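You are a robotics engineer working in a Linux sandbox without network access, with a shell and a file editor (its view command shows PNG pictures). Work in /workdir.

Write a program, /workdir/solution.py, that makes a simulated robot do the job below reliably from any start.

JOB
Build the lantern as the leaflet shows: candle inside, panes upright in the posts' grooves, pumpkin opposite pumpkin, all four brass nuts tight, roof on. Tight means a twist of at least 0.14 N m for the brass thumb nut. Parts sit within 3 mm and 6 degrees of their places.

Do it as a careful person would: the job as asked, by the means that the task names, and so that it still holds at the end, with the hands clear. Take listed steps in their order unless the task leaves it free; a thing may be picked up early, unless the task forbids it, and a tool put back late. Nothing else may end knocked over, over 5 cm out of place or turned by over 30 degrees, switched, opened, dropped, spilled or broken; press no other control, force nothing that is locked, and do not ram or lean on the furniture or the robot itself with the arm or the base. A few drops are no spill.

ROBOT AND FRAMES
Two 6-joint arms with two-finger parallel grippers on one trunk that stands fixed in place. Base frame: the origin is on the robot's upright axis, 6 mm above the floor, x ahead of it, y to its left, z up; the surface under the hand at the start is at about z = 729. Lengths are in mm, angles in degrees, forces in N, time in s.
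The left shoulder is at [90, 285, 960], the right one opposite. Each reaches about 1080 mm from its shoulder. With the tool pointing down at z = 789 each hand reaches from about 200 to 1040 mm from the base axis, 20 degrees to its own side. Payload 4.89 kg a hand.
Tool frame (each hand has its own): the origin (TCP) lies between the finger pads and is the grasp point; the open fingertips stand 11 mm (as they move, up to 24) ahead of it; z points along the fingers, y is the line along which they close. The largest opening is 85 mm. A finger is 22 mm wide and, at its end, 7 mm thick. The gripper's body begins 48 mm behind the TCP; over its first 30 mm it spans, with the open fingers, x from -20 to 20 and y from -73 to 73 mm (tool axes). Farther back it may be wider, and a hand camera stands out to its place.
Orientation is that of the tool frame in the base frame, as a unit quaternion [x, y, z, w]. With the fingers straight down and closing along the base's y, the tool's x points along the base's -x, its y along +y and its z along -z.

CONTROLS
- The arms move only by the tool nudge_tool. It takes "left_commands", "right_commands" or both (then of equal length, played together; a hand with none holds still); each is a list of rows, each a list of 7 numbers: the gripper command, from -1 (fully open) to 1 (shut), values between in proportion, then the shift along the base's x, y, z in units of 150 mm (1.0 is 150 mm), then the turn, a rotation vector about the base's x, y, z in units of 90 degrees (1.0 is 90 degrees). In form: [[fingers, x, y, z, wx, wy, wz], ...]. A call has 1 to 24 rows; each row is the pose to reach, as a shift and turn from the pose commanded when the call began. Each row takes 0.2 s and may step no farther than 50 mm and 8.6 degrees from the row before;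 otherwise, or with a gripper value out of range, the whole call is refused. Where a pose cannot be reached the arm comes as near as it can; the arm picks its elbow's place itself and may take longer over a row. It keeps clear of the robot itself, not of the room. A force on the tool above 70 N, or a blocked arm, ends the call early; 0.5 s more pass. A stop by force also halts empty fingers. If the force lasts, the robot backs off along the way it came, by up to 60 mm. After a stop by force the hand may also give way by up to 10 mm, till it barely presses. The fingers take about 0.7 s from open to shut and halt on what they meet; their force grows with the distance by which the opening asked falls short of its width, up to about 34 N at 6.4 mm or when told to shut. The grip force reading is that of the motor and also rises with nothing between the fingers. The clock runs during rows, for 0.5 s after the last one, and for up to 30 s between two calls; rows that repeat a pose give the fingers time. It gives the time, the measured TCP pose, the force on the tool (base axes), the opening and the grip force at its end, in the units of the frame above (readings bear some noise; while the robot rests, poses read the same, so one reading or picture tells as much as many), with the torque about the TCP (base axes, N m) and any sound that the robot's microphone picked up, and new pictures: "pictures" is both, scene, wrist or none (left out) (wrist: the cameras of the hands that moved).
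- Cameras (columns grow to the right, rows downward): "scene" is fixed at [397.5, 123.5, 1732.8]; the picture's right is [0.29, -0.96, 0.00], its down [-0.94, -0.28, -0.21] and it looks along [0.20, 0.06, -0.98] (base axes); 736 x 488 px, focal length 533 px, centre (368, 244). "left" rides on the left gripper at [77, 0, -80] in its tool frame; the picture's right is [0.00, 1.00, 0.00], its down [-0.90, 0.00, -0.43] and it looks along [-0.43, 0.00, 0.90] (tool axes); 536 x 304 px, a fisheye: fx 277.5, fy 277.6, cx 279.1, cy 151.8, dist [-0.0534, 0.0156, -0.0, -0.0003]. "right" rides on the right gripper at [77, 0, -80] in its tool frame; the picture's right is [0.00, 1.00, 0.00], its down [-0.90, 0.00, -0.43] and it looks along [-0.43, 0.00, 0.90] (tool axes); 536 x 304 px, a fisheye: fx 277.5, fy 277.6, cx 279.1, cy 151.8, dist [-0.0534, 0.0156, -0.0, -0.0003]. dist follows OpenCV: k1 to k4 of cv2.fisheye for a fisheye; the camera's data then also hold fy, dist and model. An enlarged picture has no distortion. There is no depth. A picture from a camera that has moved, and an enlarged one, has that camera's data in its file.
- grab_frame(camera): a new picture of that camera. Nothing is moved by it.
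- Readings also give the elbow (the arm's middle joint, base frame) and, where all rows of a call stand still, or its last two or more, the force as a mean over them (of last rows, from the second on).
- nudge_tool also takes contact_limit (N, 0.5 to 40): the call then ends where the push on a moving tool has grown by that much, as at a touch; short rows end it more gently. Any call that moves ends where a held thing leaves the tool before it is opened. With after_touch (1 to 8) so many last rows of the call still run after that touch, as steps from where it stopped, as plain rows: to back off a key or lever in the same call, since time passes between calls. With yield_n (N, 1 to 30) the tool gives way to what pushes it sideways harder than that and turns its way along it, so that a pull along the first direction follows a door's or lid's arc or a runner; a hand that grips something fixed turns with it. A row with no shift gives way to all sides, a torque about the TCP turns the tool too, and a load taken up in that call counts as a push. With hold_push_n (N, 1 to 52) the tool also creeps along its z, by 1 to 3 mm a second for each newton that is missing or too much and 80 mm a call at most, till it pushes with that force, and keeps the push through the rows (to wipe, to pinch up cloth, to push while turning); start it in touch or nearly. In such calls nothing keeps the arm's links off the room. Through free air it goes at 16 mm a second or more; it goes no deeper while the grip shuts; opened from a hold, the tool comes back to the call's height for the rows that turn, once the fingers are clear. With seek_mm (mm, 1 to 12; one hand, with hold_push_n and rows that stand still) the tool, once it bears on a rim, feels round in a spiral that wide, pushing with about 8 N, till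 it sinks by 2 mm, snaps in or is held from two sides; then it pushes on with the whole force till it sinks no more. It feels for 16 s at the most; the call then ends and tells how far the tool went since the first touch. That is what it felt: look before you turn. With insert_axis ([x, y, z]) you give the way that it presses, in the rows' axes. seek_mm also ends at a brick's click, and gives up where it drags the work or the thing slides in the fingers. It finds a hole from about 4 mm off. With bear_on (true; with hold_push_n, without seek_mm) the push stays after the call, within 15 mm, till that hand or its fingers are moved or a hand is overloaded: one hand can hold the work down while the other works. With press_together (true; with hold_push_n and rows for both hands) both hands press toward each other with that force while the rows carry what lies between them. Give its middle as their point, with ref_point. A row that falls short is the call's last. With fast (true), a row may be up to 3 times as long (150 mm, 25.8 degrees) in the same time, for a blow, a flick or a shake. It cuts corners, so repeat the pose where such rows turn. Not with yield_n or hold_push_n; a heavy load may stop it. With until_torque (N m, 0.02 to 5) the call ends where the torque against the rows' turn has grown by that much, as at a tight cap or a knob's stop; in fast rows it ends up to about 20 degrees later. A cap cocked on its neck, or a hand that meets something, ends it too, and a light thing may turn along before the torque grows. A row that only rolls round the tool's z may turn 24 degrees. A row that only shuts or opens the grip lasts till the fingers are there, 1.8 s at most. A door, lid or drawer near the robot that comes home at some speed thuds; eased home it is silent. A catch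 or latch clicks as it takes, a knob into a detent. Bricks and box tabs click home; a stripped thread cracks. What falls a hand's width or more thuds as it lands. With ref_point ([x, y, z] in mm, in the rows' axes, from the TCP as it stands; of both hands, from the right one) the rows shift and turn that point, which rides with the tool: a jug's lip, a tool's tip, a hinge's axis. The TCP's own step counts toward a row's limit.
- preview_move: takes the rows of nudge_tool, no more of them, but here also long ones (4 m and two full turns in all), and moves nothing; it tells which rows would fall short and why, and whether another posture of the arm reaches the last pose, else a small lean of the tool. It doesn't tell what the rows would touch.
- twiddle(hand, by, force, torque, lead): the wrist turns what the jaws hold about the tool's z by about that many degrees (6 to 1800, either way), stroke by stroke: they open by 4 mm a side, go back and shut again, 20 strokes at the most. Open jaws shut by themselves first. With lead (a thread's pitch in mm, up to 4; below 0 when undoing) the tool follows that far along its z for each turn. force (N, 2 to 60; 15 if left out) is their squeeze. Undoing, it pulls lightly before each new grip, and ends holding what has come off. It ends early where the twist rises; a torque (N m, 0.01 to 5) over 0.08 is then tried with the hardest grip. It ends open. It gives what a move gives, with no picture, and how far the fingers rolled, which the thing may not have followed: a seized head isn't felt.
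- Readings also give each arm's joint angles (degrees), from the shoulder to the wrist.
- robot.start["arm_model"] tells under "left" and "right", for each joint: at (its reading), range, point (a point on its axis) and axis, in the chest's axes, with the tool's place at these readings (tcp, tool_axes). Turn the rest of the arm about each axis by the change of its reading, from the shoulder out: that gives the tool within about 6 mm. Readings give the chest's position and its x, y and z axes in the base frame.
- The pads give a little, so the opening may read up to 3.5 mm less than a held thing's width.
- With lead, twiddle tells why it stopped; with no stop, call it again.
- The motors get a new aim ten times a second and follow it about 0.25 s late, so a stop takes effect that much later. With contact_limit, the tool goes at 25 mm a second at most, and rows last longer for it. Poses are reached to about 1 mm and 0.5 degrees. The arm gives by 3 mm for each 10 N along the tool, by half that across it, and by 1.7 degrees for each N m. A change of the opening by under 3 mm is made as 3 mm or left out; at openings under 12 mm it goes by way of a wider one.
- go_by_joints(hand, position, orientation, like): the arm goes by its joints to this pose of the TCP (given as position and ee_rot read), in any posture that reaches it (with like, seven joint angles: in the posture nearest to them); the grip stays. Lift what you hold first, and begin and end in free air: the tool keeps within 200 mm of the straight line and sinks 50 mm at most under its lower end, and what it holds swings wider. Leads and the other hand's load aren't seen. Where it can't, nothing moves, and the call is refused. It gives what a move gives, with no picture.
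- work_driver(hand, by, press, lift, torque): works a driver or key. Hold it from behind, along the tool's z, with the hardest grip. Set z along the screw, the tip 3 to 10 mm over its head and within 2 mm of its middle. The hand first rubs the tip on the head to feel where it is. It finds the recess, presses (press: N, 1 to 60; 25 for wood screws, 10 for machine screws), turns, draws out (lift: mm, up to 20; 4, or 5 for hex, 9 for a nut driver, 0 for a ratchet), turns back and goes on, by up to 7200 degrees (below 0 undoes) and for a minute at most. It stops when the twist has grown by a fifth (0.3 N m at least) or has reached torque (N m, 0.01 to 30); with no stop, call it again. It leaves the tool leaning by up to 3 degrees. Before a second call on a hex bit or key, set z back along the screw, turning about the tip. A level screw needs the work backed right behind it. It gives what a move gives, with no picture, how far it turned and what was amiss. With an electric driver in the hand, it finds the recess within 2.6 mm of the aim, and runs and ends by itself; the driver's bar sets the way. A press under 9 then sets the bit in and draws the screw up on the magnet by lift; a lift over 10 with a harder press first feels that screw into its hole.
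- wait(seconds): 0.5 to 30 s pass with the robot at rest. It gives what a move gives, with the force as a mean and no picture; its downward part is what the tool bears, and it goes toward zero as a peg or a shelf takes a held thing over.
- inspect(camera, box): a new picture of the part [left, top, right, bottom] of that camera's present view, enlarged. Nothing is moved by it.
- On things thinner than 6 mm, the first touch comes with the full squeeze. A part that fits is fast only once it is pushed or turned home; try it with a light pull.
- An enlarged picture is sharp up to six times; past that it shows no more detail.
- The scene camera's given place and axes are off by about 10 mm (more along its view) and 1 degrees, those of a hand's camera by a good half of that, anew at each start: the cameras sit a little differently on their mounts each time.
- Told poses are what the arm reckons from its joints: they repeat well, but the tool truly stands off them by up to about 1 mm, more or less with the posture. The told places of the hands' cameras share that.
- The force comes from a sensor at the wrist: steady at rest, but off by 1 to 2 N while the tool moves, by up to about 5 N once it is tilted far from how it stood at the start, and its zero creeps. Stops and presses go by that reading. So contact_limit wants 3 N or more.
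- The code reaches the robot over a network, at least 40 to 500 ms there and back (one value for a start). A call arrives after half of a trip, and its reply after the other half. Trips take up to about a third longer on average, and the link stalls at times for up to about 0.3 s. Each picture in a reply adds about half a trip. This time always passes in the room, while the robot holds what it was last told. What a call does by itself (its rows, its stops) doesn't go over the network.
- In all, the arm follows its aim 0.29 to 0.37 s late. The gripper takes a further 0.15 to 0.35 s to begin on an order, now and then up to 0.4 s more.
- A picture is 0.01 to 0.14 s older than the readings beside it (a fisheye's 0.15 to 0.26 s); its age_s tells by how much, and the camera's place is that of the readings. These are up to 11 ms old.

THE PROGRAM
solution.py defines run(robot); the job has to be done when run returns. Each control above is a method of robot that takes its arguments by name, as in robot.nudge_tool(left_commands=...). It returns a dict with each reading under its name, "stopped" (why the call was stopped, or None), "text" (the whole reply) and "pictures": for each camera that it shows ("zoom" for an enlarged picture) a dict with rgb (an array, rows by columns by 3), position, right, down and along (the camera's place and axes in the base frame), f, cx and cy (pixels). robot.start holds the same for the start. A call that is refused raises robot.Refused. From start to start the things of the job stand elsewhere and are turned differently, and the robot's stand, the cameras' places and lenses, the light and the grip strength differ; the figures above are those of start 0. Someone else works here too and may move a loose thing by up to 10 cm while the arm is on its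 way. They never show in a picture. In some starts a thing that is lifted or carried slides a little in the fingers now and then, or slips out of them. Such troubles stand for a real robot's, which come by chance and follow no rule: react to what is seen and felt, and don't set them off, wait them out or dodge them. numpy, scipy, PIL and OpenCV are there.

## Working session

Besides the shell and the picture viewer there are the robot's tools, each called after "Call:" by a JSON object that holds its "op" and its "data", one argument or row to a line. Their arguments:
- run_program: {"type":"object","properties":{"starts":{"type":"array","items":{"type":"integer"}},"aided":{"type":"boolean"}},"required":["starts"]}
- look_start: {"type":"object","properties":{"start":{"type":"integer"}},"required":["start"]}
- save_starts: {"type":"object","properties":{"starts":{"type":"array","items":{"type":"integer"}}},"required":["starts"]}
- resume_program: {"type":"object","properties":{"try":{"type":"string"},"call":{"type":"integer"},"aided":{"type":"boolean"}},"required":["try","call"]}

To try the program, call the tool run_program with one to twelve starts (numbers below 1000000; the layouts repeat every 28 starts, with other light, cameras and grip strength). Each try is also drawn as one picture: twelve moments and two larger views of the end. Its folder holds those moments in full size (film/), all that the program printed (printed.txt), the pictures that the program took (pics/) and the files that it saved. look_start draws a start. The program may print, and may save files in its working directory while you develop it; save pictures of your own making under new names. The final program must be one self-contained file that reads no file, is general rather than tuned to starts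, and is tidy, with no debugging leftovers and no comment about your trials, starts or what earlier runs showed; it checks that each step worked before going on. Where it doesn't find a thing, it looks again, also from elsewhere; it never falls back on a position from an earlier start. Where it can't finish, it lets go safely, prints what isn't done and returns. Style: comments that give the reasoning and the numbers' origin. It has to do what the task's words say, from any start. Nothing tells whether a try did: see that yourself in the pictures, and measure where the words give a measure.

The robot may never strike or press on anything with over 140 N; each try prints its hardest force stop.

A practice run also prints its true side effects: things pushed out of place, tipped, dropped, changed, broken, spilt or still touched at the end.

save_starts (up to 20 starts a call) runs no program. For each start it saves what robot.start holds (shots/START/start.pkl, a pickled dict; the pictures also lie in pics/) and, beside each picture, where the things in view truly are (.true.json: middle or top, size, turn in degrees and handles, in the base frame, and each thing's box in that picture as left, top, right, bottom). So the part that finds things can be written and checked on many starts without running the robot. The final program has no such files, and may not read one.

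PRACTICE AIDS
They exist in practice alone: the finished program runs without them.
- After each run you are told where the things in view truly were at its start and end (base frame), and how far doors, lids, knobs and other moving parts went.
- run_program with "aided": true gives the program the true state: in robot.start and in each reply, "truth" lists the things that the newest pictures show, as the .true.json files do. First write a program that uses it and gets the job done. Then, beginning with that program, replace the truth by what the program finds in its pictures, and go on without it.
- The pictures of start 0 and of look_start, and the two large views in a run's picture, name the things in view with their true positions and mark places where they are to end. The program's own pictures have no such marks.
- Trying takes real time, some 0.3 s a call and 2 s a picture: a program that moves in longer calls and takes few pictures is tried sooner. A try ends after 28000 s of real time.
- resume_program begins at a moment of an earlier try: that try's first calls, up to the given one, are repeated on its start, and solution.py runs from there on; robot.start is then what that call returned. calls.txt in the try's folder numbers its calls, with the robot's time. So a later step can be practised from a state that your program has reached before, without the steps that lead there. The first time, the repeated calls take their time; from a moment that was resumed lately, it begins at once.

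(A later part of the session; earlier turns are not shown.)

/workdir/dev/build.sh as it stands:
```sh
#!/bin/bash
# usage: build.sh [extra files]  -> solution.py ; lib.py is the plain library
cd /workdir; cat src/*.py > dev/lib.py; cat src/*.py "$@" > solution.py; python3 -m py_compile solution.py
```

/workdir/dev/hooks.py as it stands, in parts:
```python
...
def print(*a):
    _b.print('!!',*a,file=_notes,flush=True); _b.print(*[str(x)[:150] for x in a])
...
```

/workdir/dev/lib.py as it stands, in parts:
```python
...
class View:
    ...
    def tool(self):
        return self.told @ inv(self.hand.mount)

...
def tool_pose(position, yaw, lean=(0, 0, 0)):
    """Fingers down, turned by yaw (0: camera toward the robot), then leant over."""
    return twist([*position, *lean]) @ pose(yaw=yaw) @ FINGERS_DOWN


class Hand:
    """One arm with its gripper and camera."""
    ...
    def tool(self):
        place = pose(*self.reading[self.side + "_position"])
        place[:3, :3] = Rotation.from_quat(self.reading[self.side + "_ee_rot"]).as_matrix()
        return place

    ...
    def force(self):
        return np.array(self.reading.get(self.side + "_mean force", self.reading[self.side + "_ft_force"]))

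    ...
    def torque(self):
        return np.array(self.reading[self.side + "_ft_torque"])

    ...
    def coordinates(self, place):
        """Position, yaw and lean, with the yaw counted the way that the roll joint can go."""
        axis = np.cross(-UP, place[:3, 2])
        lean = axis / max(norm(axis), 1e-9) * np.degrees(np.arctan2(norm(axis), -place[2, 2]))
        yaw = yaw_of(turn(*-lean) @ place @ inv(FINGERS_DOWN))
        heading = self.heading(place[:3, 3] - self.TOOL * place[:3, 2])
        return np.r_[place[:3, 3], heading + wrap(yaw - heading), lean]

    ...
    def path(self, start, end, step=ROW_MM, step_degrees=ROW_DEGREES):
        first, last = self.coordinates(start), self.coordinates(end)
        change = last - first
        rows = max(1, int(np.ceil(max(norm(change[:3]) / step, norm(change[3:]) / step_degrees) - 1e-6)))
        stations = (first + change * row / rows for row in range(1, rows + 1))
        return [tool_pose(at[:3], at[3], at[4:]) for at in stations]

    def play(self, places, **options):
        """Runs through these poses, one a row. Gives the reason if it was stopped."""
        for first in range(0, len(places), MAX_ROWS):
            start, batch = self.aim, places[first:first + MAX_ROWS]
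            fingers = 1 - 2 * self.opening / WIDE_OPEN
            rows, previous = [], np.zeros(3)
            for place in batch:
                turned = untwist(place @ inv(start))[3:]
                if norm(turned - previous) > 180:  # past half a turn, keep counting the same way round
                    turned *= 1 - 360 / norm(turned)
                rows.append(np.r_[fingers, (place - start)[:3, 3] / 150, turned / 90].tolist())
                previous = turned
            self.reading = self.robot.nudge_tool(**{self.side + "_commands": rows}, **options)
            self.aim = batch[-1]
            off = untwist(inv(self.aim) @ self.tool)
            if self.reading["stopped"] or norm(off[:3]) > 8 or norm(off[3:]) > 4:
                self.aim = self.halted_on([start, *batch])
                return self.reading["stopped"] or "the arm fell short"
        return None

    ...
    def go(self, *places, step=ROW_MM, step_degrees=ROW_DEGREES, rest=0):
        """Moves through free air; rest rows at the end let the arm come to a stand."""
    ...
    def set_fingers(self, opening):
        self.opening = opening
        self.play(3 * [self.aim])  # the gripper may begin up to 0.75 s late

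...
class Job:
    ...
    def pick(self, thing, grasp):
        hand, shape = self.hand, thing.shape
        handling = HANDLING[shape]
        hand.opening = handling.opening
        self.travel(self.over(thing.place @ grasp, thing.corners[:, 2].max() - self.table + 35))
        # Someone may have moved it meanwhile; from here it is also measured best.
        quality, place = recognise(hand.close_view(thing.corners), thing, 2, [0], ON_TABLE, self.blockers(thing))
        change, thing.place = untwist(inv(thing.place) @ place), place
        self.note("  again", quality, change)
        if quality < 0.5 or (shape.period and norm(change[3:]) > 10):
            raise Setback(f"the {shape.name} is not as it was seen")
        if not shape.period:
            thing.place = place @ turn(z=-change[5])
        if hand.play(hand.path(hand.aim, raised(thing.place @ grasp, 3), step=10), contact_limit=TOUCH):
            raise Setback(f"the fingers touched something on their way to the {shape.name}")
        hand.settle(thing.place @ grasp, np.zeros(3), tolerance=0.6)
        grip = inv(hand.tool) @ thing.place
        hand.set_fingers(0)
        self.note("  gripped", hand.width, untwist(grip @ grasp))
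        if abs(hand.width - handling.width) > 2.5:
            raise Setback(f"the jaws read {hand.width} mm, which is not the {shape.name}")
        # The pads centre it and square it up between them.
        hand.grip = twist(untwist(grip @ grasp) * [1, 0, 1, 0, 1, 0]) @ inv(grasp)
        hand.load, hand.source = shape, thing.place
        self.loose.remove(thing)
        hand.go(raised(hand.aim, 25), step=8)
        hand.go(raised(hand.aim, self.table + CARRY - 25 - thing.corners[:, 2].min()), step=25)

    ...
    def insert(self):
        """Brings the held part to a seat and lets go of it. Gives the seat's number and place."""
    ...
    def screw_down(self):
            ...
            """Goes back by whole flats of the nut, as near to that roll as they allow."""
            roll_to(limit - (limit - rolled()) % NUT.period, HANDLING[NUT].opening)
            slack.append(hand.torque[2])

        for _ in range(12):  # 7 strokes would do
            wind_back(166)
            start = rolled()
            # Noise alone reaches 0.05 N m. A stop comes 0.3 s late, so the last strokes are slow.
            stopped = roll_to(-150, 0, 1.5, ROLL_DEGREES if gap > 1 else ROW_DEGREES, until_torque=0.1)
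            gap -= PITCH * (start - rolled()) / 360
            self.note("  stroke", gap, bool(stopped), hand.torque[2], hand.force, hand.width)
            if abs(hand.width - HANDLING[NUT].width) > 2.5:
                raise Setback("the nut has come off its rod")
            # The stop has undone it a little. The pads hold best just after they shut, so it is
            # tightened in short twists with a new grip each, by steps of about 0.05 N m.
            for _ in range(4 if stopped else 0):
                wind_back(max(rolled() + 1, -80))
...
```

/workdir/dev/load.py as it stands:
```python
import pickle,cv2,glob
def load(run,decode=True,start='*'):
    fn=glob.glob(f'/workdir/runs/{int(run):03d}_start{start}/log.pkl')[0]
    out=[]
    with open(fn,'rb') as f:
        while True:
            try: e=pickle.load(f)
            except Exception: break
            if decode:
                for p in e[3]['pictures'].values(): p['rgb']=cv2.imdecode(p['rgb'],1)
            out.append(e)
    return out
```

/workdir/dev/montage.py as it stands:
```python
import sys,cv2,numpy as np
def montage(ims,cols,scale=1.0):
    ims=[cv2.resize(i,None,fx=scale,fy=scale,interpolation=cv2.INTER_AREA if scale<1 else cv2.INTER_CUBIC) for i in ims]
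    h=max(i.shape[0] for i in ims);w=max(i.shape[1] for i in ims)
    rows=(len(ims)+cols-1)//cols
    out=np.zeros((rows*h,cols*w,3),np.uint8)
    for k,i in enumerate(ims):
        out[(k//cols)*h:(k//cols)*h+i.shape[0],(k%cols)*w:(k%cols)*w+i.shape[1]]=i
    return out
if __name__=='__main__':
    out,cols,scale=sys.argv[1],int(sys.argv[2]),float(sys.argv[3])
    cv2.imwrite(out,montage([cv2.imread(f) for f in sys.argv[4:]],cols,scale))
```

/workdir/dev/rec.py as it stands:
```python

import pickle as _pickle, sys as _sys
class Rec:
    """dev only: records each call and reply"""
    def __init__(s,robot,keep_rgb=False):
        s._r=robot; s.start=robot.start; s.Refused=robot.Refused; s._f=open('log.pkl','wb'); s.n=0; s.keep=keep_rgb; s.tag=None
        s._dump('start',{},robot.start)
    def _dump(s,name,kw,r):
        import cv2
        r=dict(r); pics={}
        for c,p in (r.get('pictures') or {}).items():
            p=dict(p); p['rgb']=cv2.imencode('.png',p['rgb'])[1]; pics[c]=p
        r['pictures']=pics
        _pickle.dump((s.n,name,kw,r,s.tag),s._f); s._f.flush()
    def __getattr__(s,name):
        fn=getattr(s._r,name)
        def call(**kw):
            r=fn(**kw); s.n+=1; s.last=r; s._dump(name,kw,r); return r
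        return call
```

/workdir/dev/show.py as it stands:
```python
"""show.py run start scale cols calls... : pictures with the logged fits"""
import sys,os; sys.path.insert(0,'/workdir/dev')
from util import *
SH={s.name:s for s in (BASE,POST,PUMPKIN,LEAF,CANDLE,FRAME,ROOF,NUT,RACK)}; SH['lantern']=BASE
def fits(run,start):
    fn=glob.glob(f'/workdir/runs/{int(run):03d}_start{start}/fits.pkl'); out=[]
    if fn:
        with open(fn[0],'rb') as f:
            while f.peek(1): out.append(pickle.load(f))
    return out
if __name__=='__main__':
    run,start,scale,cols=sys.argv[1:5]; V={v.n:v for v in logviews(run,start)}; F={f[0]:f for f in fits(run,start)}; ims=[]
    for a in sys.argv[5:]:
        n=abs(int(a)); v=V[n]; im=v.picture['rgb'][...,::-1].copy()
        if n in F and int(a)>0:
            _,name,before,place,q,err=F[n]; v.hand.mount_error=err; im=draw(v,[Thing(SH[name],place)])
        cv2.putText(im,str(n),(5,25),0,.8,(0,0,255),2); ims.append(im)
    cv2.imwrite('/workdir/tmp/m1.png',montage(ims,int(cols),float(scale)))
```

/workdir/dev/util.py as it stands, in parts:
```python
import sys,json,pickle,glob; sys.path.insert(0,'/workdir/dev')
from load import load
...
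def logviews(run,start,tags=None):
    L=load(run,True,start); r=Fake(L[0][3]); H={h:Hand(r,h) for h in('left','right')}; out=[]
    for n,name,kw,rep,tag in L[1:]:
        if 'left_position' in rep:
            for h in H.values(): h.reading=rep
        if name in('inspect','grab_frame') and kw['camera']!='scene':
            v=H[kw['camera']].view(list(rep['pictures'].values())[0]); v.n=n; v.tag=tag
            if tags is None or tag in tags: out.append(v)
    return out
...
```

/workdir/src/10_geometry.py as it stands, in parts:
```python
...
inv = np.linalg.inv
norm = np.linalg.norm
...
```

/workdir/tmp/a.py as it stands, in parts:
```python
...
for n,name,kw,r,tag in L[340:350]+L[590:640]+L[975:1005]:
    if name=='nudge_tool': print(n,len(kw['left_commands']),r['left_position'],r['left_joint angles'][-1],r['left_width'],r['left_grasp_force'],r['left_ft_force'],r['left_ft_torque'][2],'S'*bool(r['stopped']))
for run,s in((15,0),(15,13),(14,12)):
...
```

Call:
{"op": "run_program", "data": {
  "starts": [1,2,3,4]
}}

```text
start 1: the program ran to its end; ended at 1051 s after 530 calls; force stops 0; side effects: none; picture: runs/016_start1/film.png
truly, at the start (base frame, mm): lantern base middle [654.0, 109.0, 795.0], turned -89.0 degrees; grooved post middle [487.0, 408.0, 778.0], turned -109.0 degrees; grooved post middle [493.0, 462.0, 778.0], turned -27.0 degrees; grooved post middle [593.0, 405.0, 778.0], turned -60.0 degrees; grooved post middle [531.0, 404.0, 778.0], turned 155.0 degrees; pumpkin pane middle [628.0, 285.0, 782.0], turned -112.0 degrees; leaf pane middle [587.0, 301.0, 782.0], turned -112.0 degrees; pumpkin pane middle [669.0, 268.0, 782.0], turned -112.0 degrees; leaf pane middle [709.0, 252.0, 782.0], turned -112.0 degrees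; battery candle middle [575.0, -216.0, 763.0], turned -77.0 degrees; lantern frame middle [577.0, -71.0, 738.0], turned 103.0 degrees; lantern roof middle [442.0, 69.0, 753.0], turned 138.0 degrees; brass thumb nut middle [516.0, -192.0, 742.0], turned -168.0 degrees; brass thumb nut middle [547.0, 26.0, 742.0], turned 85.0 degrees; brass thumb nut middle [729.0, 19.0, 742.0], turned -99.0 degrees; brass thumb nut middle [709.0, -85.0, 742.0], turned 62.0 degrees
truly, at the end (base frame, mm): lantern base middle [654.0, 106.0, 795.0], turned -91.0 degrees; grooved post middle [613.0, 66.0, 792.0], turned 0.0 degrees; grooved post middle [693.0, 66.0, 792.0], turned 90.0 degrees; grooved post middle [614.0, 146.0, 792.0], turned -91.0 degrees; grooved post middle [694.0, 146.0, 792.0], turned 178.0 degrees; pumpkin pane middle [654.0, 146.0, 793.0], turned 180.0 degrees; leaf pane middle [694.0, 105.0, 793.0], turned 90.0 degrees; pumpkin pane middle [654.0, 66.0, 793.0], turned 180.0 degrees; leaf pane middle [613.0, 106.0, 793.0], turned 90.0 degrees; battery candle middle [653.0, 106.0, 781.0], turned -79.0 degrees; lantern frame middle [654.0, 106.0, 842.0], turned 90.0 degrees; lantern roof middle [442.0, 69.0, 753.0], turned 138.0 degrees; brass thumb nut middle [516.0, -192.0, 742.0], turned -168.0 degrees; brass thumb nut middle [613.0, 67.0, 857.0], turned 21.0 degrees; brass thumb nut middle [729.0, 19.0, 742.0], turned -99.0 degrees; brass thumb nut middle [693.0, 66.0, 861.0], turned 7.0 degrees
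post: the left hand did not arrive: stopped in row 4 (left hand): the held thing left the tool; the commanded pose is now the measured one
nut: the fingers touched something on their way to the nut
nut: the fingers touched something on their way to the nut
GAVE UP the fingers touched something on their way to the nut

start 2: the program ran to its end; ended at 451 s after 282 calls; force stops 0; side effects: none; picture: runs/016_start2/film.png
truly, at the start (base frame, mm): lantern base middle [564.0, 176.0, 790.0], turned 41.0 degrees; grooved post middle [504.0, 438.0, 773.0], turned -85.0 degrees; grooved post middle [486.0, 522.0, 773.0], turned -22.0 degrees; grooved post middle [600.0, 483.0, 773.0], turned -94.0 degrees; grooved post middle [658.0, 554.0, 773.0], turned -152.0 degrees; pumpkin pane middle [525.0, 330.0, 777.0], turned -82.0 degrees; leaf pane middle [481.0, 324.0, 777.0], turned -82.0 degrees; pumpkin pane middle [568.0, 337.0, 777.0], turned -82.0 degrees; leaf pane middle [612.0, 343.0, 777.0], turned -82.0 degrees; battery candle middle [478.0, -54.0, 758.0], turned 45.0 degrees; lantern frame middle [612.0, -51.0, 733.0], turned -75.0 degrees; lantern roof middle [702.0, 160.0, 748.0], turned 30.0 degrees; brass thumb nut middle [656.0, 63.0, 737.0], turned 38.0 degrees; brass thumb nut middle [403.0, 90.0, 737.0], turned -16.0 degrees; brass thumb nut middle [741.0, 52.0, 737.0], turned 45.0 degrees; brass thumb nut middle [399.0, -112.0, 737.0], turned -103.0 degrees
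truly, at the end (base frame, mm): lantern base middle [564.0, 175.0, 790.0], turned 41.0 degrees; grooved post middle [508.0, 179.0, 787.0], turned -49.0 degrees; grooved post middle [560.0, 119.0, 787.0], turned 41.0 degrees; grooved post middle [568.0, 231.0, 787.0], turned -139.0 degrees; grooved post middle [610.0, 538.0, 738.0], turned -165.0 degrees; pumpkin pane middle [525.0, 330.0, 777.0], turned -82.0 degrees; leaf pane middle [481.0, 324.0, 777.0], turned -82.0 degrees; pumpkin pane middle [568.0, 337.0, 777.0], turned -82.0 degrees; leaf pane middle [612.0, 343.0, 777.0], turned -82.0 degrees; battery candle middle [563.0, 175.0, 776.0], turned 82.0 degrees; lantern frame middle [612.0, -51.0, 733.0], turned -75.0 degrees; lantern roof middle [702.0, 160.0, 748.0], turned 30.0 degrees; brass thumb nut middle [656.0, 63.0, 737.0], turned 38.0 degrees; brass thumb nut middle [403.0, 90.0, 737.0], turned -16.0 degrees; brass thumb nut middle [741.0, 52.0, 737.0], turned 45.0 degrees; brass thumb nut middle [399.0, -112.0, 737.0], turned -103.0 degrees
post: the left hand did not arrive: stopped in row 7 (left hand): the held thing left the tool; the commanded pose is now the measured one
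post: no post is to be seen
GAVE UP no post is to be seen

start 3: the program ran to its end; ended at 835 s after 467 calls; force stops 0; side effects: none; picture: runs/016_start3/film.png
truly, at the start (base frame, mm): lantern base middle [644.0, 253.0, 791.0], turned -15.0 degrees; grooved post middle [528.0, 541.0, 774.0], turned -55.0 degrees; grooved post middle [460.0, 476.0, 774.0], turned 11.0 degrees; grooved post middle [605.0, 526.0, 774.0], turned -49.0 degrees; grooved post middle [657.0, 524.0, 774.0], turned 143.0 degrees; pumpkin pane middle [609.0, 412.0, 778.0], turned -96.0 degrees; leaf pane middle [565.0, 416.0, 778.0], turned -96.0 degrees; pumpkin pane middle [653.0, 407.0, 778.0], turned -96.0 degrees; leaf pane middle [696.0, 403.0, 778.0], turned -96.0 degrees; battery candle middle [827.0, -60.0, 759.0], turned 35.0 degrees; lantern frame middle [618.0, 42.0, 734.0], turned -93.0 degrees; lantern roof middle [744.0, 96.0, 749.0], turned 142.0 degrees; brass thumb nut middle [760.0, -25.0, 738.0], turned 26.0 degrees; brass thumb nut middle [646.0, -54.0, 738.0], turned 53.0 degrees; brass thumb nut middle [660.0, 145.0, 738.0], turned -93.0 degrees; brass thumb nut middle [484.0, -3.0, 738.0], turned -68.0 degrees
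truly, at the end (base frame, mm): lantern base middle [643.0, 253.0, 791.0], turned -15.0 degrees; grooved post middle [615.0, 302.0, 788.0], turned -105.0 degrees; grooved post middle [594.0, 225.0, 788.0], turned -15.0 degrees; grooved post middle [671.0, 204.0, 788.0], turned 75.0 degrees; grooved post middle [692.0, 281.0, 788.0], turned 165.0 degrees; pumpkin pane middle [681.0, 243.0, 789.0], turned -105.0 degrees; leaf pane middle [632.0, 214.0, 789.0], turned 165.0 degrees; pumpkin pane middle [603.0, 263.0, 789.0], turned -105.0 degrees; leaf pane middle [653.0, 292.0, 789.0], turned 165.0 degrees; battery candle middle [642.0, 253.0, 777.0], turned 13.0 degrees; lantern frame middle [643.0, 253.0, 838.0], turned -105.0 degrees; lantern roof middle [643.0, 253.0, 858.0], turned 165.0 degrees; brass thumb nut middle [594.0, 224.0, 853.0], turned 7.0 degrees; brass thumb nut middle [671.0, 204.0, 858.0], turned -7.0 degrees; brass thumb nut middle [692.0, 281.0, 858.0], turned 83.0 degrees; brass thumb nut middle [615.0, 302.0, 858.0], turned -142.0 degrees

start 4: the program ran to its end; ended at 933 s after 521 calls; force stops 0; side effects: none; picture: runs/016_start4/film.png
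truly, at the start (base frame, mm): lantern base middle [615.0, 243.0, 799.0], turned -85.0 degrees; grooved post middle [655.0, 412.0, 782.0], turned -101.0 degrees; grooved post middle [500.0, 482.0, 782.0], turned 47.0 degrees; grooved post middle [720.0, 509.0, 782.0], turned -47.0 degrees; grooved post middle [659.0, 516.0, 782.0], turned -178.0 degrees; pumpkin pane middle [503.0, 402.0, 786.0], turned -89.0 degrees; leaf pane middle [459.0, 401.0, 786.0], turned -89.0 degrees; pumpkin pane middle [547.0, 403.0, 786.0], turned -89.0 degrees; leaf pane middle [591.0, 403.0, 786.0], turned -89.0 degrees; battery candle middle [624.0, 115.0, 767.0], turned 17.0 degrees; lantern frame middle [461.0, 162.0, 742.0], turned -74.0 degrees; lantern roof middle [580.0, 29.0, 757.0], turned 56.0 degrees; brass thumb nut middle [662.0, -2.0, 746.0], turned -120.0 degrees; brass thumb nut middle [458.0, 39.0, 746.0], turned -15.0 degrees; brass thumb nut middle [724.0, -92.0, 746.0], turned -67.0 degrees; brass thumb nut middle [466.0, -41.0, 746.0], turned 42.0 degrees
truly, at the end (base frame, mm): lantern base middle [616.0, 243.0, 799.0], turned -85.0 degrees; grooved post middle [573.0, 279.0, 796.0], turned -85.0 degrees; grooved post middle [659.0, 206.0, 796.0], turned 96.0 degrees; grooved post middle [580.0, 199.0, 796.0], turned 5.0 degrees; pumpkin pane middle [620.0, 202.0, 797.0], turned 5.0 degrees; leaf pane middle [577.0, 239.0, 797.0], turned -85.0 degrees; lantern frame middle [617.0, 243.0, 846.0], turned -85.0 degrees; lantern roof middle [617.0, 243.0, 866.0], turned 95.0 degrees; brass thumb nut middle [652.0, 286.0, 865.0], turned -167.0 degrees; brass thumb nut middle [659.0, 206.0, 865.0], turned -77.0 degrees; brass thumb nut middle [579.0, 199.0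, 861.0], turned -68.0 degrees; brass thumb nut middle [573.0, 279.0, 865.0], turned -32.0 degrees; pane holder middle [525.0, 402.0, 748.0], turned -89.0 degrees
roof: the roof is not on its seat
roof: the left hand did not arrive: stopped in row 15 (left hand): the arm was blocked; the commanded pose is now the measured one
GAVE UP the left hand did not arrive: stopped in row 15 (left hand): the arm was blocked; the commanded pose is now the measured one
```

```bash
cd /workdir; python3 dev/digest.py 16 | cut -c1-420
```

```text
== 016_start1
 lantern?.90 calibrated 13 [2.41 1.93 -5.13 0.49 -0.08 -0.24] [653.27 109.54 731.42 0.00 0.00 0.73]
53 candle?.84/.81 L v-0 sits.62/0.21 sits.65/0.69
77 post?.91/.86 L v0 sits.80/0.78
98 post?.92/.69 !!post: the left hand did not arrive: stopped in row 4 (left hand): the 
109 post?.91/.80 ag.72 L v3 v3 v3 v3 v3 v3 v3 v3 v3 L v4 v4 v4 v4 v4 v4 v4 v4 v3 v4 v4 L v96 v97 v0 sits.91/0.96
210 post?.88/.94 L v0 sits.82/0.87
233 post?.94/.81 L v99 v99 v99 v99 s(.74 3.20) v2 v2 v2 v2 v2 v2 v3 v2 L v0 sits.85/0.87
321 pumpkin?.93/.76 L v0 sits.89/0.54
343 pumpkin?.85/.76 L v0 sits.99/0.59
365 leaf?.92/.84 L v0 sits.96/0.00 sits.97/1.00
391 leaf?.85/.82 L v-0 sits.87/1.00
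413 frame?.95/.90 L v1 sits.90/0.88
433 nut?.87/.79 L v1 gap0.02 tw[.12 .13 .18] tw[.18 .10 .09] tw[.05 .09 .12] tw[.14 .16 .17] sits.89/0.54
488 nut?.93/.86 L v4 v1 sits.91/0.63
515 nut?.88/.78 !!nut: the fingers touched something on their way to the nut
522 nut?.88/.79 !!nut: the fingers touched something on their way to the nut !!GAVE UP the fingers touched something on their way to the nut
== 016_start2
 lantern?.80 calibrated 13 [0.72 -2.42 4.71 -0.33 0.23 -0.04] [563.88 174.82 727.35 0.00 0.00 41.19]
53 candle?.85/.79 L v-0 sits.60/0.67
74 post?.96/.90 L v0 sits.91/0.70
97 post?.92/.74 L v3 v3 v3 v3 v3 v0 sits.86/0.68
135 post?.90/.92 !!post: the left hand did not arrive: stopped in row 7 (left hand): the 
148 post?.81/.87 L0.55 v1 sits.90/0.87
171 post?.36/.17 post?.16/.33 post?.32/.10 post?.32/.16 post?.12/.41 post?.25/.20 post?.28/.45 post?.18/.34 post?.32/.13 post?.31/.13 post?.30/.14 post?.12/.39 post?.11/.50 post?.32/.49 post?.37/.22 !!post: no post is to be seen !!GAVE UP no post is to be seen
== 016_start3
 lantern?.89 calibrated 13 [2.22 0.98 7.04 0.30 0.19 0.56] [643.86 253.02 728.45 0.00 0.00 74.74]
53 candle?.89/.81 calibrated 10 [5.56 0.70 1.60 0.02 0.06 0.62] [826.85 -60.12 728.94 0.00 0.00 0.70] L v1
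89 candle?.86/.79 L v-0 sits.62/0.28 sits.64/0.65
114 post?.90/.77 L v95 v96 v-1 sits.86/0.87
140 post?.90/.81 L v0 sits.70/0.99
160 post?.93/.87 L v96 v96 v96 v0 sits.76/0.89
186 post?.92/.75 ag.71 L v0 sits.81/0.80
209 pumpkin?.97/.76 SLID(q0.8 -0.77 1.41) v-2 sits.95/0.73
230 pumpkin?.95/.74 L v-0 sits.98/0.64(2.13 0.15 -0.02)
249 leaf?.96/.83 SLID(q0.77 -0.98 1.76) v-2 sits.78/0.52
271 leaf?.97/.83 L v-0 sits.85/0.67
294 frame?.94/.89 L v1 sits.92/0.90
315 nut?.92/.86 L v1 gap0.01 tw[.11 .13 .15] tw[.08 .04 .05] tw[.06 .08 .10] tw[.14 .14 .10] sits.93/0.53
369 nut?.85/.93 L v1 sits.83/0.62
393 nut?.85/.75 L v0 sits.85/0.53
416 nut?.88/.86 L v1 sits.89/0.70
437 roof?.76/.99 L v1 lan.51(-0.14 -0.09 -0.05) sits.88/0.18 sits.86/0.20 sits.97/0.42
== 016_start4
 lantern?.87 calibrated 13 [0.91 5.03 5.96 -0.17 -0.02 0.08] [614.07 242.47 735.43 0.00 0.00 4.52]
53 candle?.82/.80 L v-0 sits.61/0.23 sits.68/0.68
78 post?.93/.84 L v96 v0 sits.82/0.81
100 post?.88/.88 L v0 sits.81/0.62
123 post?.88/.79 L v0 sits.89/0.89
146 post?.92/.74 ag.64 L v96 v96 v3 v3 v3 v3 v3 v0 sits.80/0.81
185 pumpkin?.97/.76 L v-0 sits.95/0.77
206 pumpkin?.94/.76 ag.94 L v-1 sits.82/1.00
226 leaf?.94/.83 L v-0 sits.97/0.81
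248 leaf?.95/.83 L v-0 sits.87/0.63
267 frame?.95/.91 L v1 sits.86/0.88
290 nut?.90/.87 L v4 v5 v5 v1 gap0.02 tw[.15 .17 .16] tw[.22 .20 .17] sits.78/0.59
345 nut?.80/.85 L v1 sits.91/0.69
368 nut?.88/.75 L v-0 lan.49(1.03 0.22 0.26) sits.90/0.65
394 nut?.89/.87 L lan.49(-0.65 -0.08 0.41) v1 lan.47(0.94 0.41 -0.10) sits.83/0.47
418 roof?.77/.99 ag.70 L v5 v1 lan.43(-0.09 0.08 0.05) sits.94/0.20 sits.90/0.19 lan.46(0.36 0.53 0.15) sits.87/0.15 !!roof: the roof is not on its seat
453 roof?.23/.00 roof?.40/.37 roof?.41/.05 !!roof: the left hand did not arrive: stopped in row 15 (left hand): the !!GAVE UP the left hand did not arrive: stopped in row 15 (left hand): t
```

```bash
cd /workdir
cat > dev/calls.py <<'EOF'
"""calls.py run start from to"""
import sys; sys.path.insert(0,'/workdir/dev')
from util import *
L=load(sys.argv[1],False,sys.argv[2])
for n,name,kw,r,_ in L[int(sys.argv[3]):int(sys.argv[4])+1]:
    if 'left_position' not in r: print(n,name); continue
    h='right' if 'right_commands' in kw else 'left'
    e=(Rotation.from_quat(r[h+'_ee_rot'])*Rotation.from_rotvec([0,180,0],degrees=True).inv()).as_euler('zyx',degrees=True)
    print(n,len(kw.get(h+'_commands',[])),'c'*('contact_limit' in kw)+'t'*('until_torque' in kw),*r[h+'_position'],'|',*e.round(1),'|F',*r[h+'_ft_force'],'|T',*r[h+'_ft_torque'],'|w',r[h+'_width'],r[h+'_grasp_force'],(r['stopped'] or '')[11:62].replace('(left hand)',''),*(r[h+'_joint angles'] if len(sys.argv)>5 else []))
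EOF
python3 dev/calls.py 16 1 516 529; python3 dev/calls.py 16 4 514 521 j; python3 dev/calls.py 16 3 345 365; grep -A3 "^51[57] \|^524 " runs/016_start1/notes.txt | head -12
```

```text
516 6  688.2 20.5 951.6 | 0.2 -0.2 -0.2 |F -1.1 1.1 0.3 |T -0.15 -0.16 -0.01 |w 84.8 0.1 
517 inspect
518 20  729.2 20.0 785.6 | 103.6 -0.2 0.4 |F -0.5 0.7 1.2 |T -0.1 -0.08 0.0 |w 30.4 0.1 
519 inspect
520 3 c 728.9 19.8 783.7 | 103.5 -0.1 0.5 |F -0.1 0.3 0.4 |T -0.03 -0.06 -0.04 |w 30.4 0.0 row 2 : the force on the tool changed by
521 3  729.0 19.8 783.7 | 103.6 -0.0 0.4 |F 0.3 0.1 0.4 |T -0.03 -0.01 -0.06 |w 30.4 0.0 
522 8  729.0 20.0 931.5 | 103.6 -0.2 0.4 |F -0.5 0.4 -0.1 |T -0.05 -0.08 0.0 |w 30.4 0.1 
523 17  690.0 19.2 951.7 | 0.2 -0.0 -0.2 |F -0.5 0.4 0.6 |T -0.07 -0.08 0.0 |w 85.3 0.0 
524 inspect
525 20  729.1 20.0 786.4 | 103.5 0.0 0.2 |F -0.6 0.3 0.3 |T -0.04 -0.09 -0.01 |w 30.9 0.1 
526 inspect
527 3 c 728.6 20.1 783.6 | 103.5 0.2 0.3 |F 0.0 0.3 0.8 |T -0.05 -0.04 -0.03 |w 30.9 0.0 row 2 : the force on the tool changed by
528 3  728.8 20.1 783.6 | 103.5 0.0 0.2 |F 0.3 0.4 0.5 |T -0.03 0.01 -0.05 |w 30.9 0.0 
529 8  728.7 19.8 931.5 | 103.5 -0.1 0.1 |F -0.8 0.3 0.0 |T -0.04 -0.13 -0.03 |w 30.9 0.0 
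514 8  639.7 90.0 1020.1 | 0.5 -0.1 -0.3 |F -1.2 -0.4 -0.9 |T 0.13 -0.2 -0.02 |w 84.8 0.1  18.0 23.6 0.0 79.3 103.0 89.8 18.5
515 grab_frame
516 8  640.2 -48.4 1020.2 | 0.5 -0.1 -0.3 |F -1.0 -0.5 -1.0 |T 0.09 -0.14 -0.02 |w 84.8 0.0  28.5 34.9 0.0 61.9 97.0 89.8 29.0
517 grab_frame
518 19  264.1 265.4 1023.4 | 0.5 -0.3 -0.8 |F -1.1 -0.2 -0.9 |T 0.04 -0.19 -0.01 |w 84.8 0.1 row 15 : the arm was blocked; the comman 4.7 -40.7 0.0 133.3 92.9 89.2 5.2
519 3  264.2 265.3 1023.4 | 0.5 -0.3 -0.8 |F -1.3 -0.3 -0.6 |T 0.05 -0.21 -0.01 |w 84.8 0.2  4.7 -40.7 0.0 133.3 93.0 89.2 5.2
520 1  264.2 265.3 1023.4 | 0.5 -0.3 -0.8 |F -1.4 -0.3 -0.7 |T 0.05 -0.23 -0.01 |w 84.8 0.0  4.7 -40.7 0.0 133.3 93.0 89.2 5.2
521 grab_frame
345 17 t 594.5 225.4 872.7 | -156.5 -0.4 -0.0 |F -0.9 0.7 3.0 |T -0.03 -0.04 0.03 |w 19.6 22.8 
346 17  594.6 225.5 872.7 | 159.0 -0.1 -0.2 |F -0.3 -0.4 0.1 |T 0.09 -0.04 0.02 |w 30.4 0.1 
347 24 t 594.6 225.3 872.4 | 4.9 0.1 0.1 |F -1.1 0.2 4.4 |T -0.02 0.04 0.04 |w 19.6 22.6 
348 22 t 594.5 225.4 872.0 | -55.2 -0.1 0.2 |F 0.0 -0.6 0.0 |T 0.04 -0.01 -0.11 |w 19.6 22.8 row 10 : the torque grew by the amount a
349 4  594.5 225.3 873.1 | -54.9 -0.1 0.2 |F -0.3 -0.1 -0.3 |T 0.04 -0.02 0.0 |w 30.4 0.1 
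350 4  594.6 225.2 872.8 | -60.7 -0.2 0.0 |F -1.9 -0.1 4.4 |T 0.05 -0.06 0.12 |w 19.6 22.9 
351 4  594.7 225.0 872.6 | -66.5 -0.2 0.1 |F -1.5 0.0 4.2 |T -0.03 -0.02 0.14 |w 19.6 22.8 
352 4  594.6 224.8 872.4 | -72.5 -0.3 -0.0 |F -1.4 -0.4 3.9 |T 0.03 0.02 0.16 |w 19.6 22.8 
353 4  593.7 225.7 873.2 | -73.2 -0.3 -0.0 |F -0.2 -0.2 -0.3 |T 0.05 -0.01 0.01 |w 30.8 0.0 
354 4  593.9 225.6 872.7 | -78.7 -0.3 0.0 |F -1.3 0.4 6.1 |T -0.03 0.0 0.09 |w 20.0 23.0 
355 4  594.1 225.3 872.5 | -84.5 -0.2 -0.1 |F -1.2 -0.1 3.9 |T 0.05 -0.05 0.05 |w 20.0 23.2 
356 4  594.1 225.1 872.1 | -90.8 -0.3 -0.2 |F -0.5 -0.1 4.5 |T 0.05 0.06 0.06 |w 19.6 22.5 
357 4  594.0 225.2 873.3 | -90.8 -0.3 -0.2 |F 0.0 0.3 -0.1 |T -0.03 0.02 -0.01 |w 30.8 0.0 
358 4  594.0 225.4 872.9 | -96.6 -0.3 -0.2 |F -1.8 -0.2 5.0 |T 0.06 -0.07 0.07 |w 19.6 22.1 
359 4  594.2 225.3 872.4 | -102.5 -0.2 -0.3 |F -1.4 0.5 4.0 |T -0.03 0.0 0.09 |w 19.6 22.9 
360 4  594.2 225.4 872.0 | -108.6 -0.2 -0.3 |F -1.3 -0.3 4.5 |T 0.11 0.0 0.11 |w 19.6 22.4 
361 4  594.3 225.6 873.2 | -108.6 -0.2 -0.3 |F -0.4 -0.2 -0.3 |T 0.06 -0.06 0.0 |w 30.4 0.0 
362 4  594.3 225.6 872.9 | -114.5 -0.2 -0.1 |F -1.4 0.0 4.2 |T 0.04 -0.01 0.15 |w 19.6 22.5 
363 4  594.0 225.3 872.4 | -120.4 -0.3 -0.2 |F -1.7 0.5 5.1 |T 0.0 -0.05 0.15 |w 19.6 23.0 
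364 4  594.0 225.4 872.0 | -126.4 -0.3 -0.3 |F -1.0 0.1 4.1 |T 0.08 0.02 0.1 |w 20.0 23.1 
365 3  594.0 225.4 872.0 | -126.4 -0.3 -0.3 |F -0.6 -0.3 -0.2 |T 0.09 -0.09 -0.01 |w 31.2 0.0 
515   sits 0.91 0.63 [-0.29 0.19 0.53 0.00 0.07 -14.53] 1016.10
515 checkpoint
517 nut? 0.88 0.78 [728.64 19.59 732.06 -0.00 0.00 -31.69]
517   cost 62.82
519   again 0.91 [0.56 -0.11 0.37 -0.00 -0.00 -0.03]
!! nut: the fingers touched something on their way to the nut
522 checkpoint
524 nut? 0.88 0.79 [728.70 19.81 732.68 -0.01 0.01 -31.71]
524   cost 59.68
526   again 0.90 [0.71 -0.42 -0.11 -0.00 0.00 0.01]
!! nut: the fingers touched something on their way to the nut
!! GAVE UP the fingers touched something on their way to the nut
```

View /workdir/runs/016_start4/film.png

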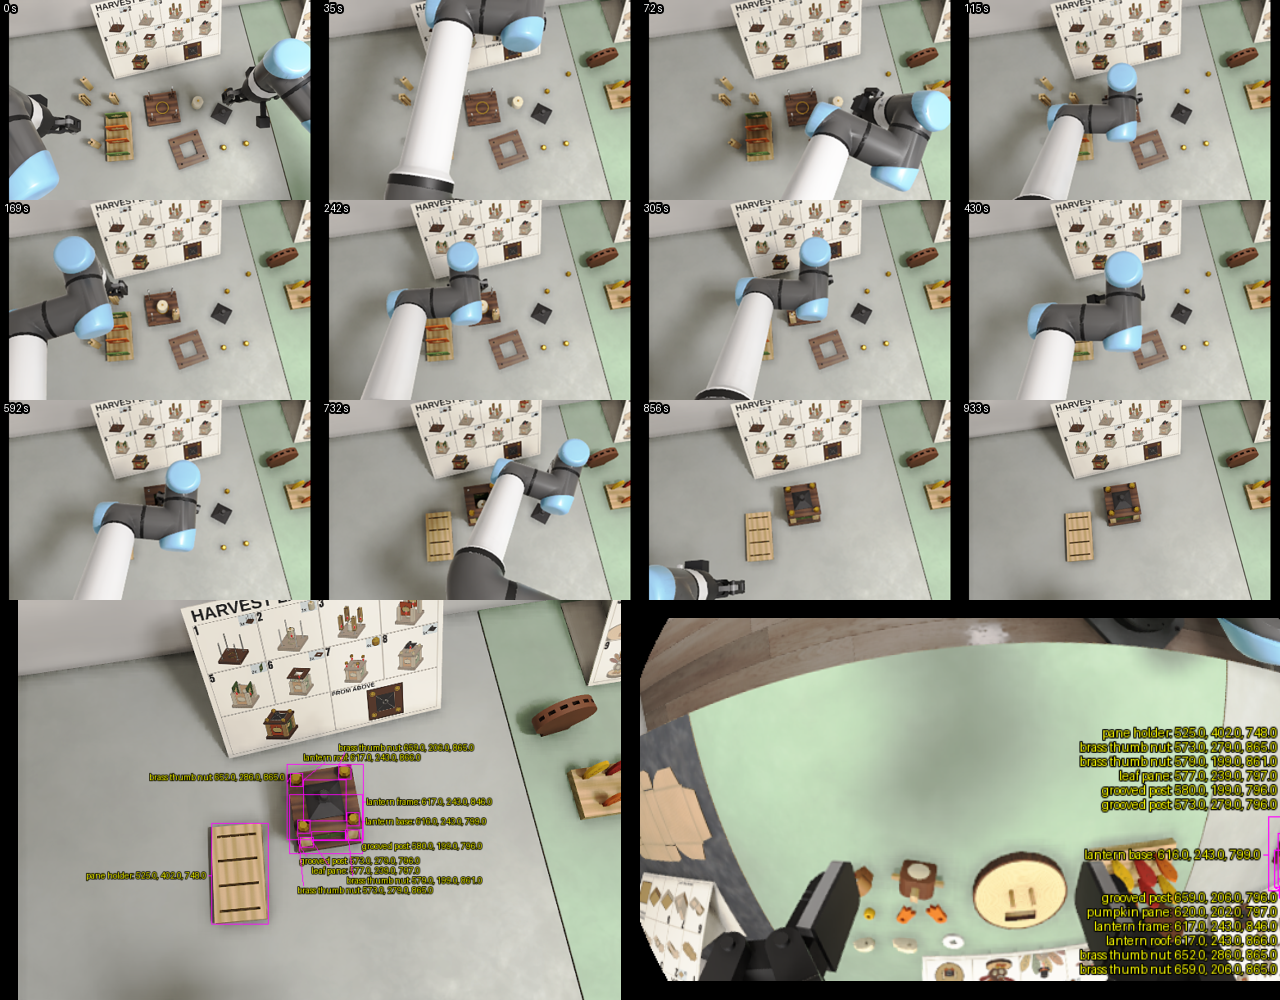

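```bash
cd /workdir && awk '$1>=109 && $1<=210' runs/016_start1/notes.txt | grep -v "slide\|guides\|cost" | cut -c1-150 | sed 's/  */ /g; s/lowered //'; python3 dev/calls.py 16 1 104 108; python3 dev/calls.py 16 2 142 147;  python3 dev/show.py 16 1 0.62 4 119 120 128 158 159 165 195 196 2>&1 | tail -1
```

```text
109 checkpoint
111 post? 0.91 0.80 [530.27 403.89 731.00 -0.00 0.01 154.95]
113 again 0.72 [0.69 -0.10 0.89 0.00 -0.03 0.10]
116 gripped 19.90 [-0.24 0.52 0.24 -0.08 0.17 -0.00]
120 load [-0.44 -0.39 -0.05 -0.48 0.00 -0.91] 0.86 [0.19 -0.20 0.00] 0.83 [-0.95 0.83 -0.61] 19.90
121 lantern 0.73 [0.11 -0.17 0.06]
128 [0.00 0.00] [0.75 -0.13] 2.82 [0.22 0.40 -0.21]
131 [0.90 -0.50] [1.55 -0.53] 2.92 [0.22 0.40 -0.21]
134 [0.30 0.10] [1.35 -0.03] 2.72 [0.22 0.40 -0.21]
137 [0.20 -0.10] [1.35 -0.33] 2.82 [0.22 0.40 -0.21]
140 [0.20 -0.10] [1.25 -0.43] 3.02 [0.22 0.40 -0.21]
143 [0.20 0.10] [1.35 -0.43] 2.82 [0.22 0.40 -0.21]
146 [0.20 0.10] [1.45 -0.23] 2.82 [0.22 0.40 -0.21]
149 [0.20 0.10] [1.35 -0.23] 2.82 [0.22 0.40 -0.21]
152 [0.20 0.10] [1.75 -0.33] 2.92 [0.22 0.40 -0.21]
156 load [0.52 0.09 -0.82 0.16 0.01 -0.33] 0.73 [0.32 -0.33 -0.00] 0.82 [-1.53 1.57 -1.09] 19.90
157 lantern 0.72 [-0.16 0.08 0.02]
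164 [0.00 0.00] [0.39 -0.17] 3.73 [0.04 0.40 0.11]
167 [0.10 0.10] [0.49 -0.17] 3.53 [0.04 0.40 0.11]
170 [-0.30 -0.20] [0.39 -0.17] 3.53 [0.04 0.40 0.11]
173 [-0.40 -0.20] [-0.11 -0.27] 3.73 [0.04 0.40 0.11]
176 [0.50 0.70] [0.79 1.03] 3.93 [0.04 0.40 0.11]
179 [0.80 -0.90] [0.69 -0.73] 3.53 [0.15 0.39 0.11]
182 [1.30 0.00] [1.59 0.17] 3.53 [0.15 0.39 0.11]
185 [-0.20 0.60] [-0.21 0.17] 3.53 [0.15 0.39 0.11]
188 [-0.10 -1.10] [-0.21 -1.27] 3.43 [0.04 0.40 0.11]
191 [0.00 0.80] [0.19 0.53] 3.53 [0.04 0.40 0.11]
194 [1.30 -0.70] [0.99 -0.47] 3.53 [0.04 0.40 0.11]
198 load [-0.19 -0.04 -0.01 -0.06 0.00 0.12] 0.76 [0.46 -0.47 -0.00] 0.81 [-1.31 1.38 -1.08] 19.90
199 lantern 0.71 [-0.63 0.26 0.49]
201 [0.00 0.00] [0.33 -0.01] 96.34 [-0.02 0.16 0.06]
203 [0.00 0.20] [0.03 0.19] 96.54 [-0.02 0.16 0.06]
205 [0.80 -0.40] [1.03 -0.11] 0.44 [-0.02 0.16 0.06]
209 lantern 0.77 [0.05 0.29 -0.15]
210 sits 0.91 0.96 [-0.82 -0.01 -0.14 -0.05 0.03 -0.71] 376.10
210 checkpoint
104 2  491.5 461.8 814.6 | 63.0 -0.1 0.1 |F -0.7 0.3 0.7 |T -0.06 -0.11 0.01 |w 31.5 0.0 
105 3  491.4 461.8 814.5 | 63.0 -0.1 0.1 |F -0.5 0.2 0.6 |T -0.05 -0.07 0.02 |w 19.9 22.8 
106 4  492.0 461.9 839.3 | 63.0 -0.1 0.1 |F -0.3 0.4 -0.9 |T -0.07 -0.05 -0.03 |w 19.9 23.3 
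107 6  491.6 461.3 910.6 | 62.9 -0.2 0.1 |F -0.3 0.2 0.1 |T -0.03 -0.06 -0.02 |w 0.0 18.9 row 4 : the held thing left the tool; th
108 3  491.6 461.3 910.8 | 62.9 0.0 -0.0 |F -0.3 0.6 -0.7 |T -0.11 -0.07 -0.02 |w 10.7 0.0 
142 3  659.0 554.5 810.3 | 28.0 0.0 0.1 |F -0.2 -0.4 0.1 |T 0.05 -0.03 0.0 |w 30.8 0.1 
143 3  659.0 554.5 810.4 | 28.0 0.0 0.1 |F 0.0 -0.3 0.4 |T 0.02 -0.01 0.0 |w 20.0 22.9 
144 4  659.0 553.8 835.1 | 28.0 0.0 0.1 |F 0.1 -0.6 0.1 |T 0.09 0.01 0.0 |w 20.0 23.9 
145 6  659.2 554.1 964.6 | 28.0 0.1 0.1 |F -0.3 -0.1 -0.3 |T 0.02 -0.04 -0.01 |w 20.0 23.9 
146 15  620.6 418.0 965.0 | 33.7 0.0 0.1 |F -0.1 0.0 0.0 |T 0.01 0.0 0.0 |w 0.0 19.6 row 7 : the held thing left the tool; th
147 3  620.7 418.0 965.2 | 33.7 0.1 -0.0 |F 0.1 -0.2 0.0 |T 0.03 0.0 0.0 |w 10.8 0.0 
KeyError: 119
```

```bash
cd /workdir && cat > tmp/x.py <<'EOF'
def run(robot):
    now=robot.start
    robot.start=_pickle.load(open('/workdir/runs/016_start3/log.pkl','rb'))[3]
    R=Rec(robot); h=Hand(R,'left'); h.reading=now
    def at(roll,z): return tool_pose((594.4,225.3,z),roll)
    h.aim=at(-54.9,873.0); h.opening=30.6
    def yaw():
        r=R.grab_frame(camera='left')
        t=min((t for t in r['truth'] if 'nut' in t['name']),key=lambda t:norm(np.array(t['centre'][:2])-[594,225]))
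        b=[t for t in r['truth'] if 'frame' in t['name']]
        return f"nut {t['yaw']} z{t['centre'][2]} fr {b[0]['yaw'] if b else ''}"
    def rd(): return f"{h.torque[2]:.2f}/{h.force[2]:.0f}"
    print(yaw(),rd())
    h.set_fingers(0); o=[]
    for a in range(3,22,3): h.play([at(-54.9-a,870.5)]); o.append(rd()+' '+yaw().split()[1])
    print('slow',*o)
    h.set_fingers(30.6); h.go(at(-60.5,873)); print(yaw(),rd())
    h.set_fingers(0); h.play([at(-60.5,870.5),at(-60.5-22,870.5),at(-60.5-44,870.5),at(-60.5-57,870.5)]); print('fast',rd(),yaw())
    h.set_fingers(30.6); h.go(at(-60.5,873)); h.go(at(-60.5,871)); 
    h.set_fingers(0); o=[]
    for a in range(4,17,4): h.play([at(-60.5-a,869.5)]); o.append(rd())
    print('deep',*o,yaw())
    h.set_fingers(30.6); h.go(at(-60,895)); h.set_fingers(0); print(rd())
    h.play([at(-60,z) for z in range(894,880,-1)],contact_limit=4); z=h.tool[2,3]; print('touch',z,rd())
    roll=-60
    for press in (5,8,11):
        o=[]; h.go(at(roll,z-press),step=2)
        for a in range(3): roll-=5; h.play([at(roll,z-press)]); o.append(rd())
        print('top',press,*o,h.width,yaw())
        if h.torque[2]>.25: break
    h.go(at(roll,900)); h.set_fingers(60); print(yaw())
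EOF
dev/build.sh dev/rec.py dev/hooks.py tmp/x.py; for s in 1 2 3 4; do python3 dev/calls.py 16 $s 62 62 | cut -d'|' -f5; done
```

```text
w 37.2 22.6 
w 38.0 23.7 
62 inspect
w 37.8 30.6 
```

Call:
{"op": "resume_program", "data": {
  "try": "016_start3",
  "call": 349,
  "aided": true
}}

```text
start 3: the program crashed; ended at 688 s after 46 calls; force stops 0; side effects: lantern nut0 is still touched; picture: runs/017_start3/film.png
truly, at the start (base frame, mm): lantern base middle [644.0, 253.0, 791.0], turned -15.0 degrees; grooved post middle [528.0, 541.0, 774.0], turned -55.0 degrees; grooved post middle [460.0, 476.0, 774.0], turned 11.0 degrees; grooved post middle [605.0, 526.0, 774.0], turned -49.0 degrees; grooved post middle [657.0, 524.0, 774.0], turned 143.0 degrees; pumpkin pane middle [609.0, 412.0, 778.0], turned -96.0 degrees; leaf pane middle [565.0, 416.0, 778.0], turned -96.0 degrees; pumpkin pane middle [653.0, 407.0, 778.0], turned -96.0 degrees; leaf pane middle [696.0, 403.0, 778.0], turned -96.0 degrees; battery candle middle [827.0, -60.0, 759.0], turned 35.0 degrees; lantern frame middle [618.0, 42.0, 734.0], turned -93.0 degrees; lantern roof middle [744.0, 96.0, 749.0], turned 142.0 degrees; brass thumb nut middle [760.0, -25.0, 738.0], turned 26.0 degrees; brass thumb nut middle [646.0, -54.0, 738.0], turned 53.0 degrees; brass thumb nut middle [660.0, 145.0, 738.0], turned -93.0 degrees; brass thumb nut middle [484.0, -3.0, 738.0], turned -68.0 degrees
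truly, at the end (base frame, mm): lantern base middle [644.0, 254.0, 791.0], turned -16.0 degrees; grooved post middle [616.0, 303.0, 788.0], turned -106.0 degrees; grooved post middle [594.0, 226.0, 788.0], turned -16.0 degrees; grooved post middle [671.0, 204.0, 788.0], turned 75.0 degrees; pumpkin pane middle [682.0, 243.0, 789.0], turned -105.0 degrees; leaf pane middle [633.0, 215.0, 789.0], turned 165.0 degrees; pumpkin pane middle [604.0, 264.0, 789.0], turned -106.0 degrees; leaf pane middle [654.0, 293.0, 789.0], turned 165.0 degrees; battery candle middle [643.0, 254.0, 777.0], turned 13.0 degrees; lantern frame middle [644.0, 254.0, 838.0], turned -106.0 degrees; lantern roof middle [744.0, 96.0, 749.0], turned 142.0 degrees; brass thumb nut middle [594.0, 226.0, 853.0], turned 2.0 degrees; brass thumb nut middle [646.0, -54.0, 738.0], turned 53.0 degrees; brass thumb nut middle [660.0, 145.0, 738.0], turned -93.0 degrees; brass thumb nut middle [484.0, -3.0, 738.0], turned -68.0 degrees; pane holder middle [629.0, 410.0, 740.0], turned -96.0 degrees
nut 13.0 z853.0 fr -105.0 0.00/-0
slow 0.11/4 12.0 0.12/4 12.0 0.12/4 11.0 0.13/5 10.0 0.10/5 10.0 0.12/4 9.0 0.14/4 9.0
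nut 9.0 z853.0 fr -106.0 0.00/0
fast 0.12/2 nut 3.0 z853.0 fr -106.0
deep 0.13/4 0.14/4 0.10/3 0.15/3 nut 2.0 z853.0 fr -106.0
0.00/-1
touch 886.8 0.00/1
top 5 0.04/11 0.05/11 0.07/11 0.0 nut 2.0 z853.0 fr -106.0
top 8 0.12/17 0.09/18 0.11/18 0.0 nut 2.0 z853.0 fr -106.0
Traceback (most recent call last):
  File "solution.py", line 1606, in run
    o=[]; h.go(at(roll,z-press),step=2)
          ~~~~^^^^^^^^^^^^^^^^^^^^^^^^^
  File "solution.py", line 853, in go
    raise Setback(f"the {self.side} hand did not arrive: {stopped}")
<run_path>.Setback: the left hand did not arrive: the arm fell short
```

```bash
cd /workdir && python3 - <<'EOF'
s=open('tmp/x.py').read()
s=s[:s.index("    print(yaw(),rd())")]+'''    def tw(n,step,**o):
        h.set_fingers(30.6); h.go(at(h.coordinates(h.aim)[3],873)); h.go(at(-15,873),step_degrees=22); h.set_fingers(0); h.go(at(-15,870.5))
        return bool(h.play([at(-15-step*k,870.5) for k in range(1,n+1)],**o))
    for n,step in((6,7.5),(3,15),(2,22.5),(2,22.5),(4,22.5)): tw(n,step); print(n,step,rd(),yaw())
    for t in(.34,.3,.27,.24,.21,.18):
        st=tw(3,22.5,until_torque=t); print(t,st,rd(),yaw())
        if st: break
    h.set_fingers(40)
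'''
open('tmp/x.py','w').write(s)
EOF
dev/build.sh dev/rec.py dev/hooks.py tmp/x.py
```

```text
(no output)
```

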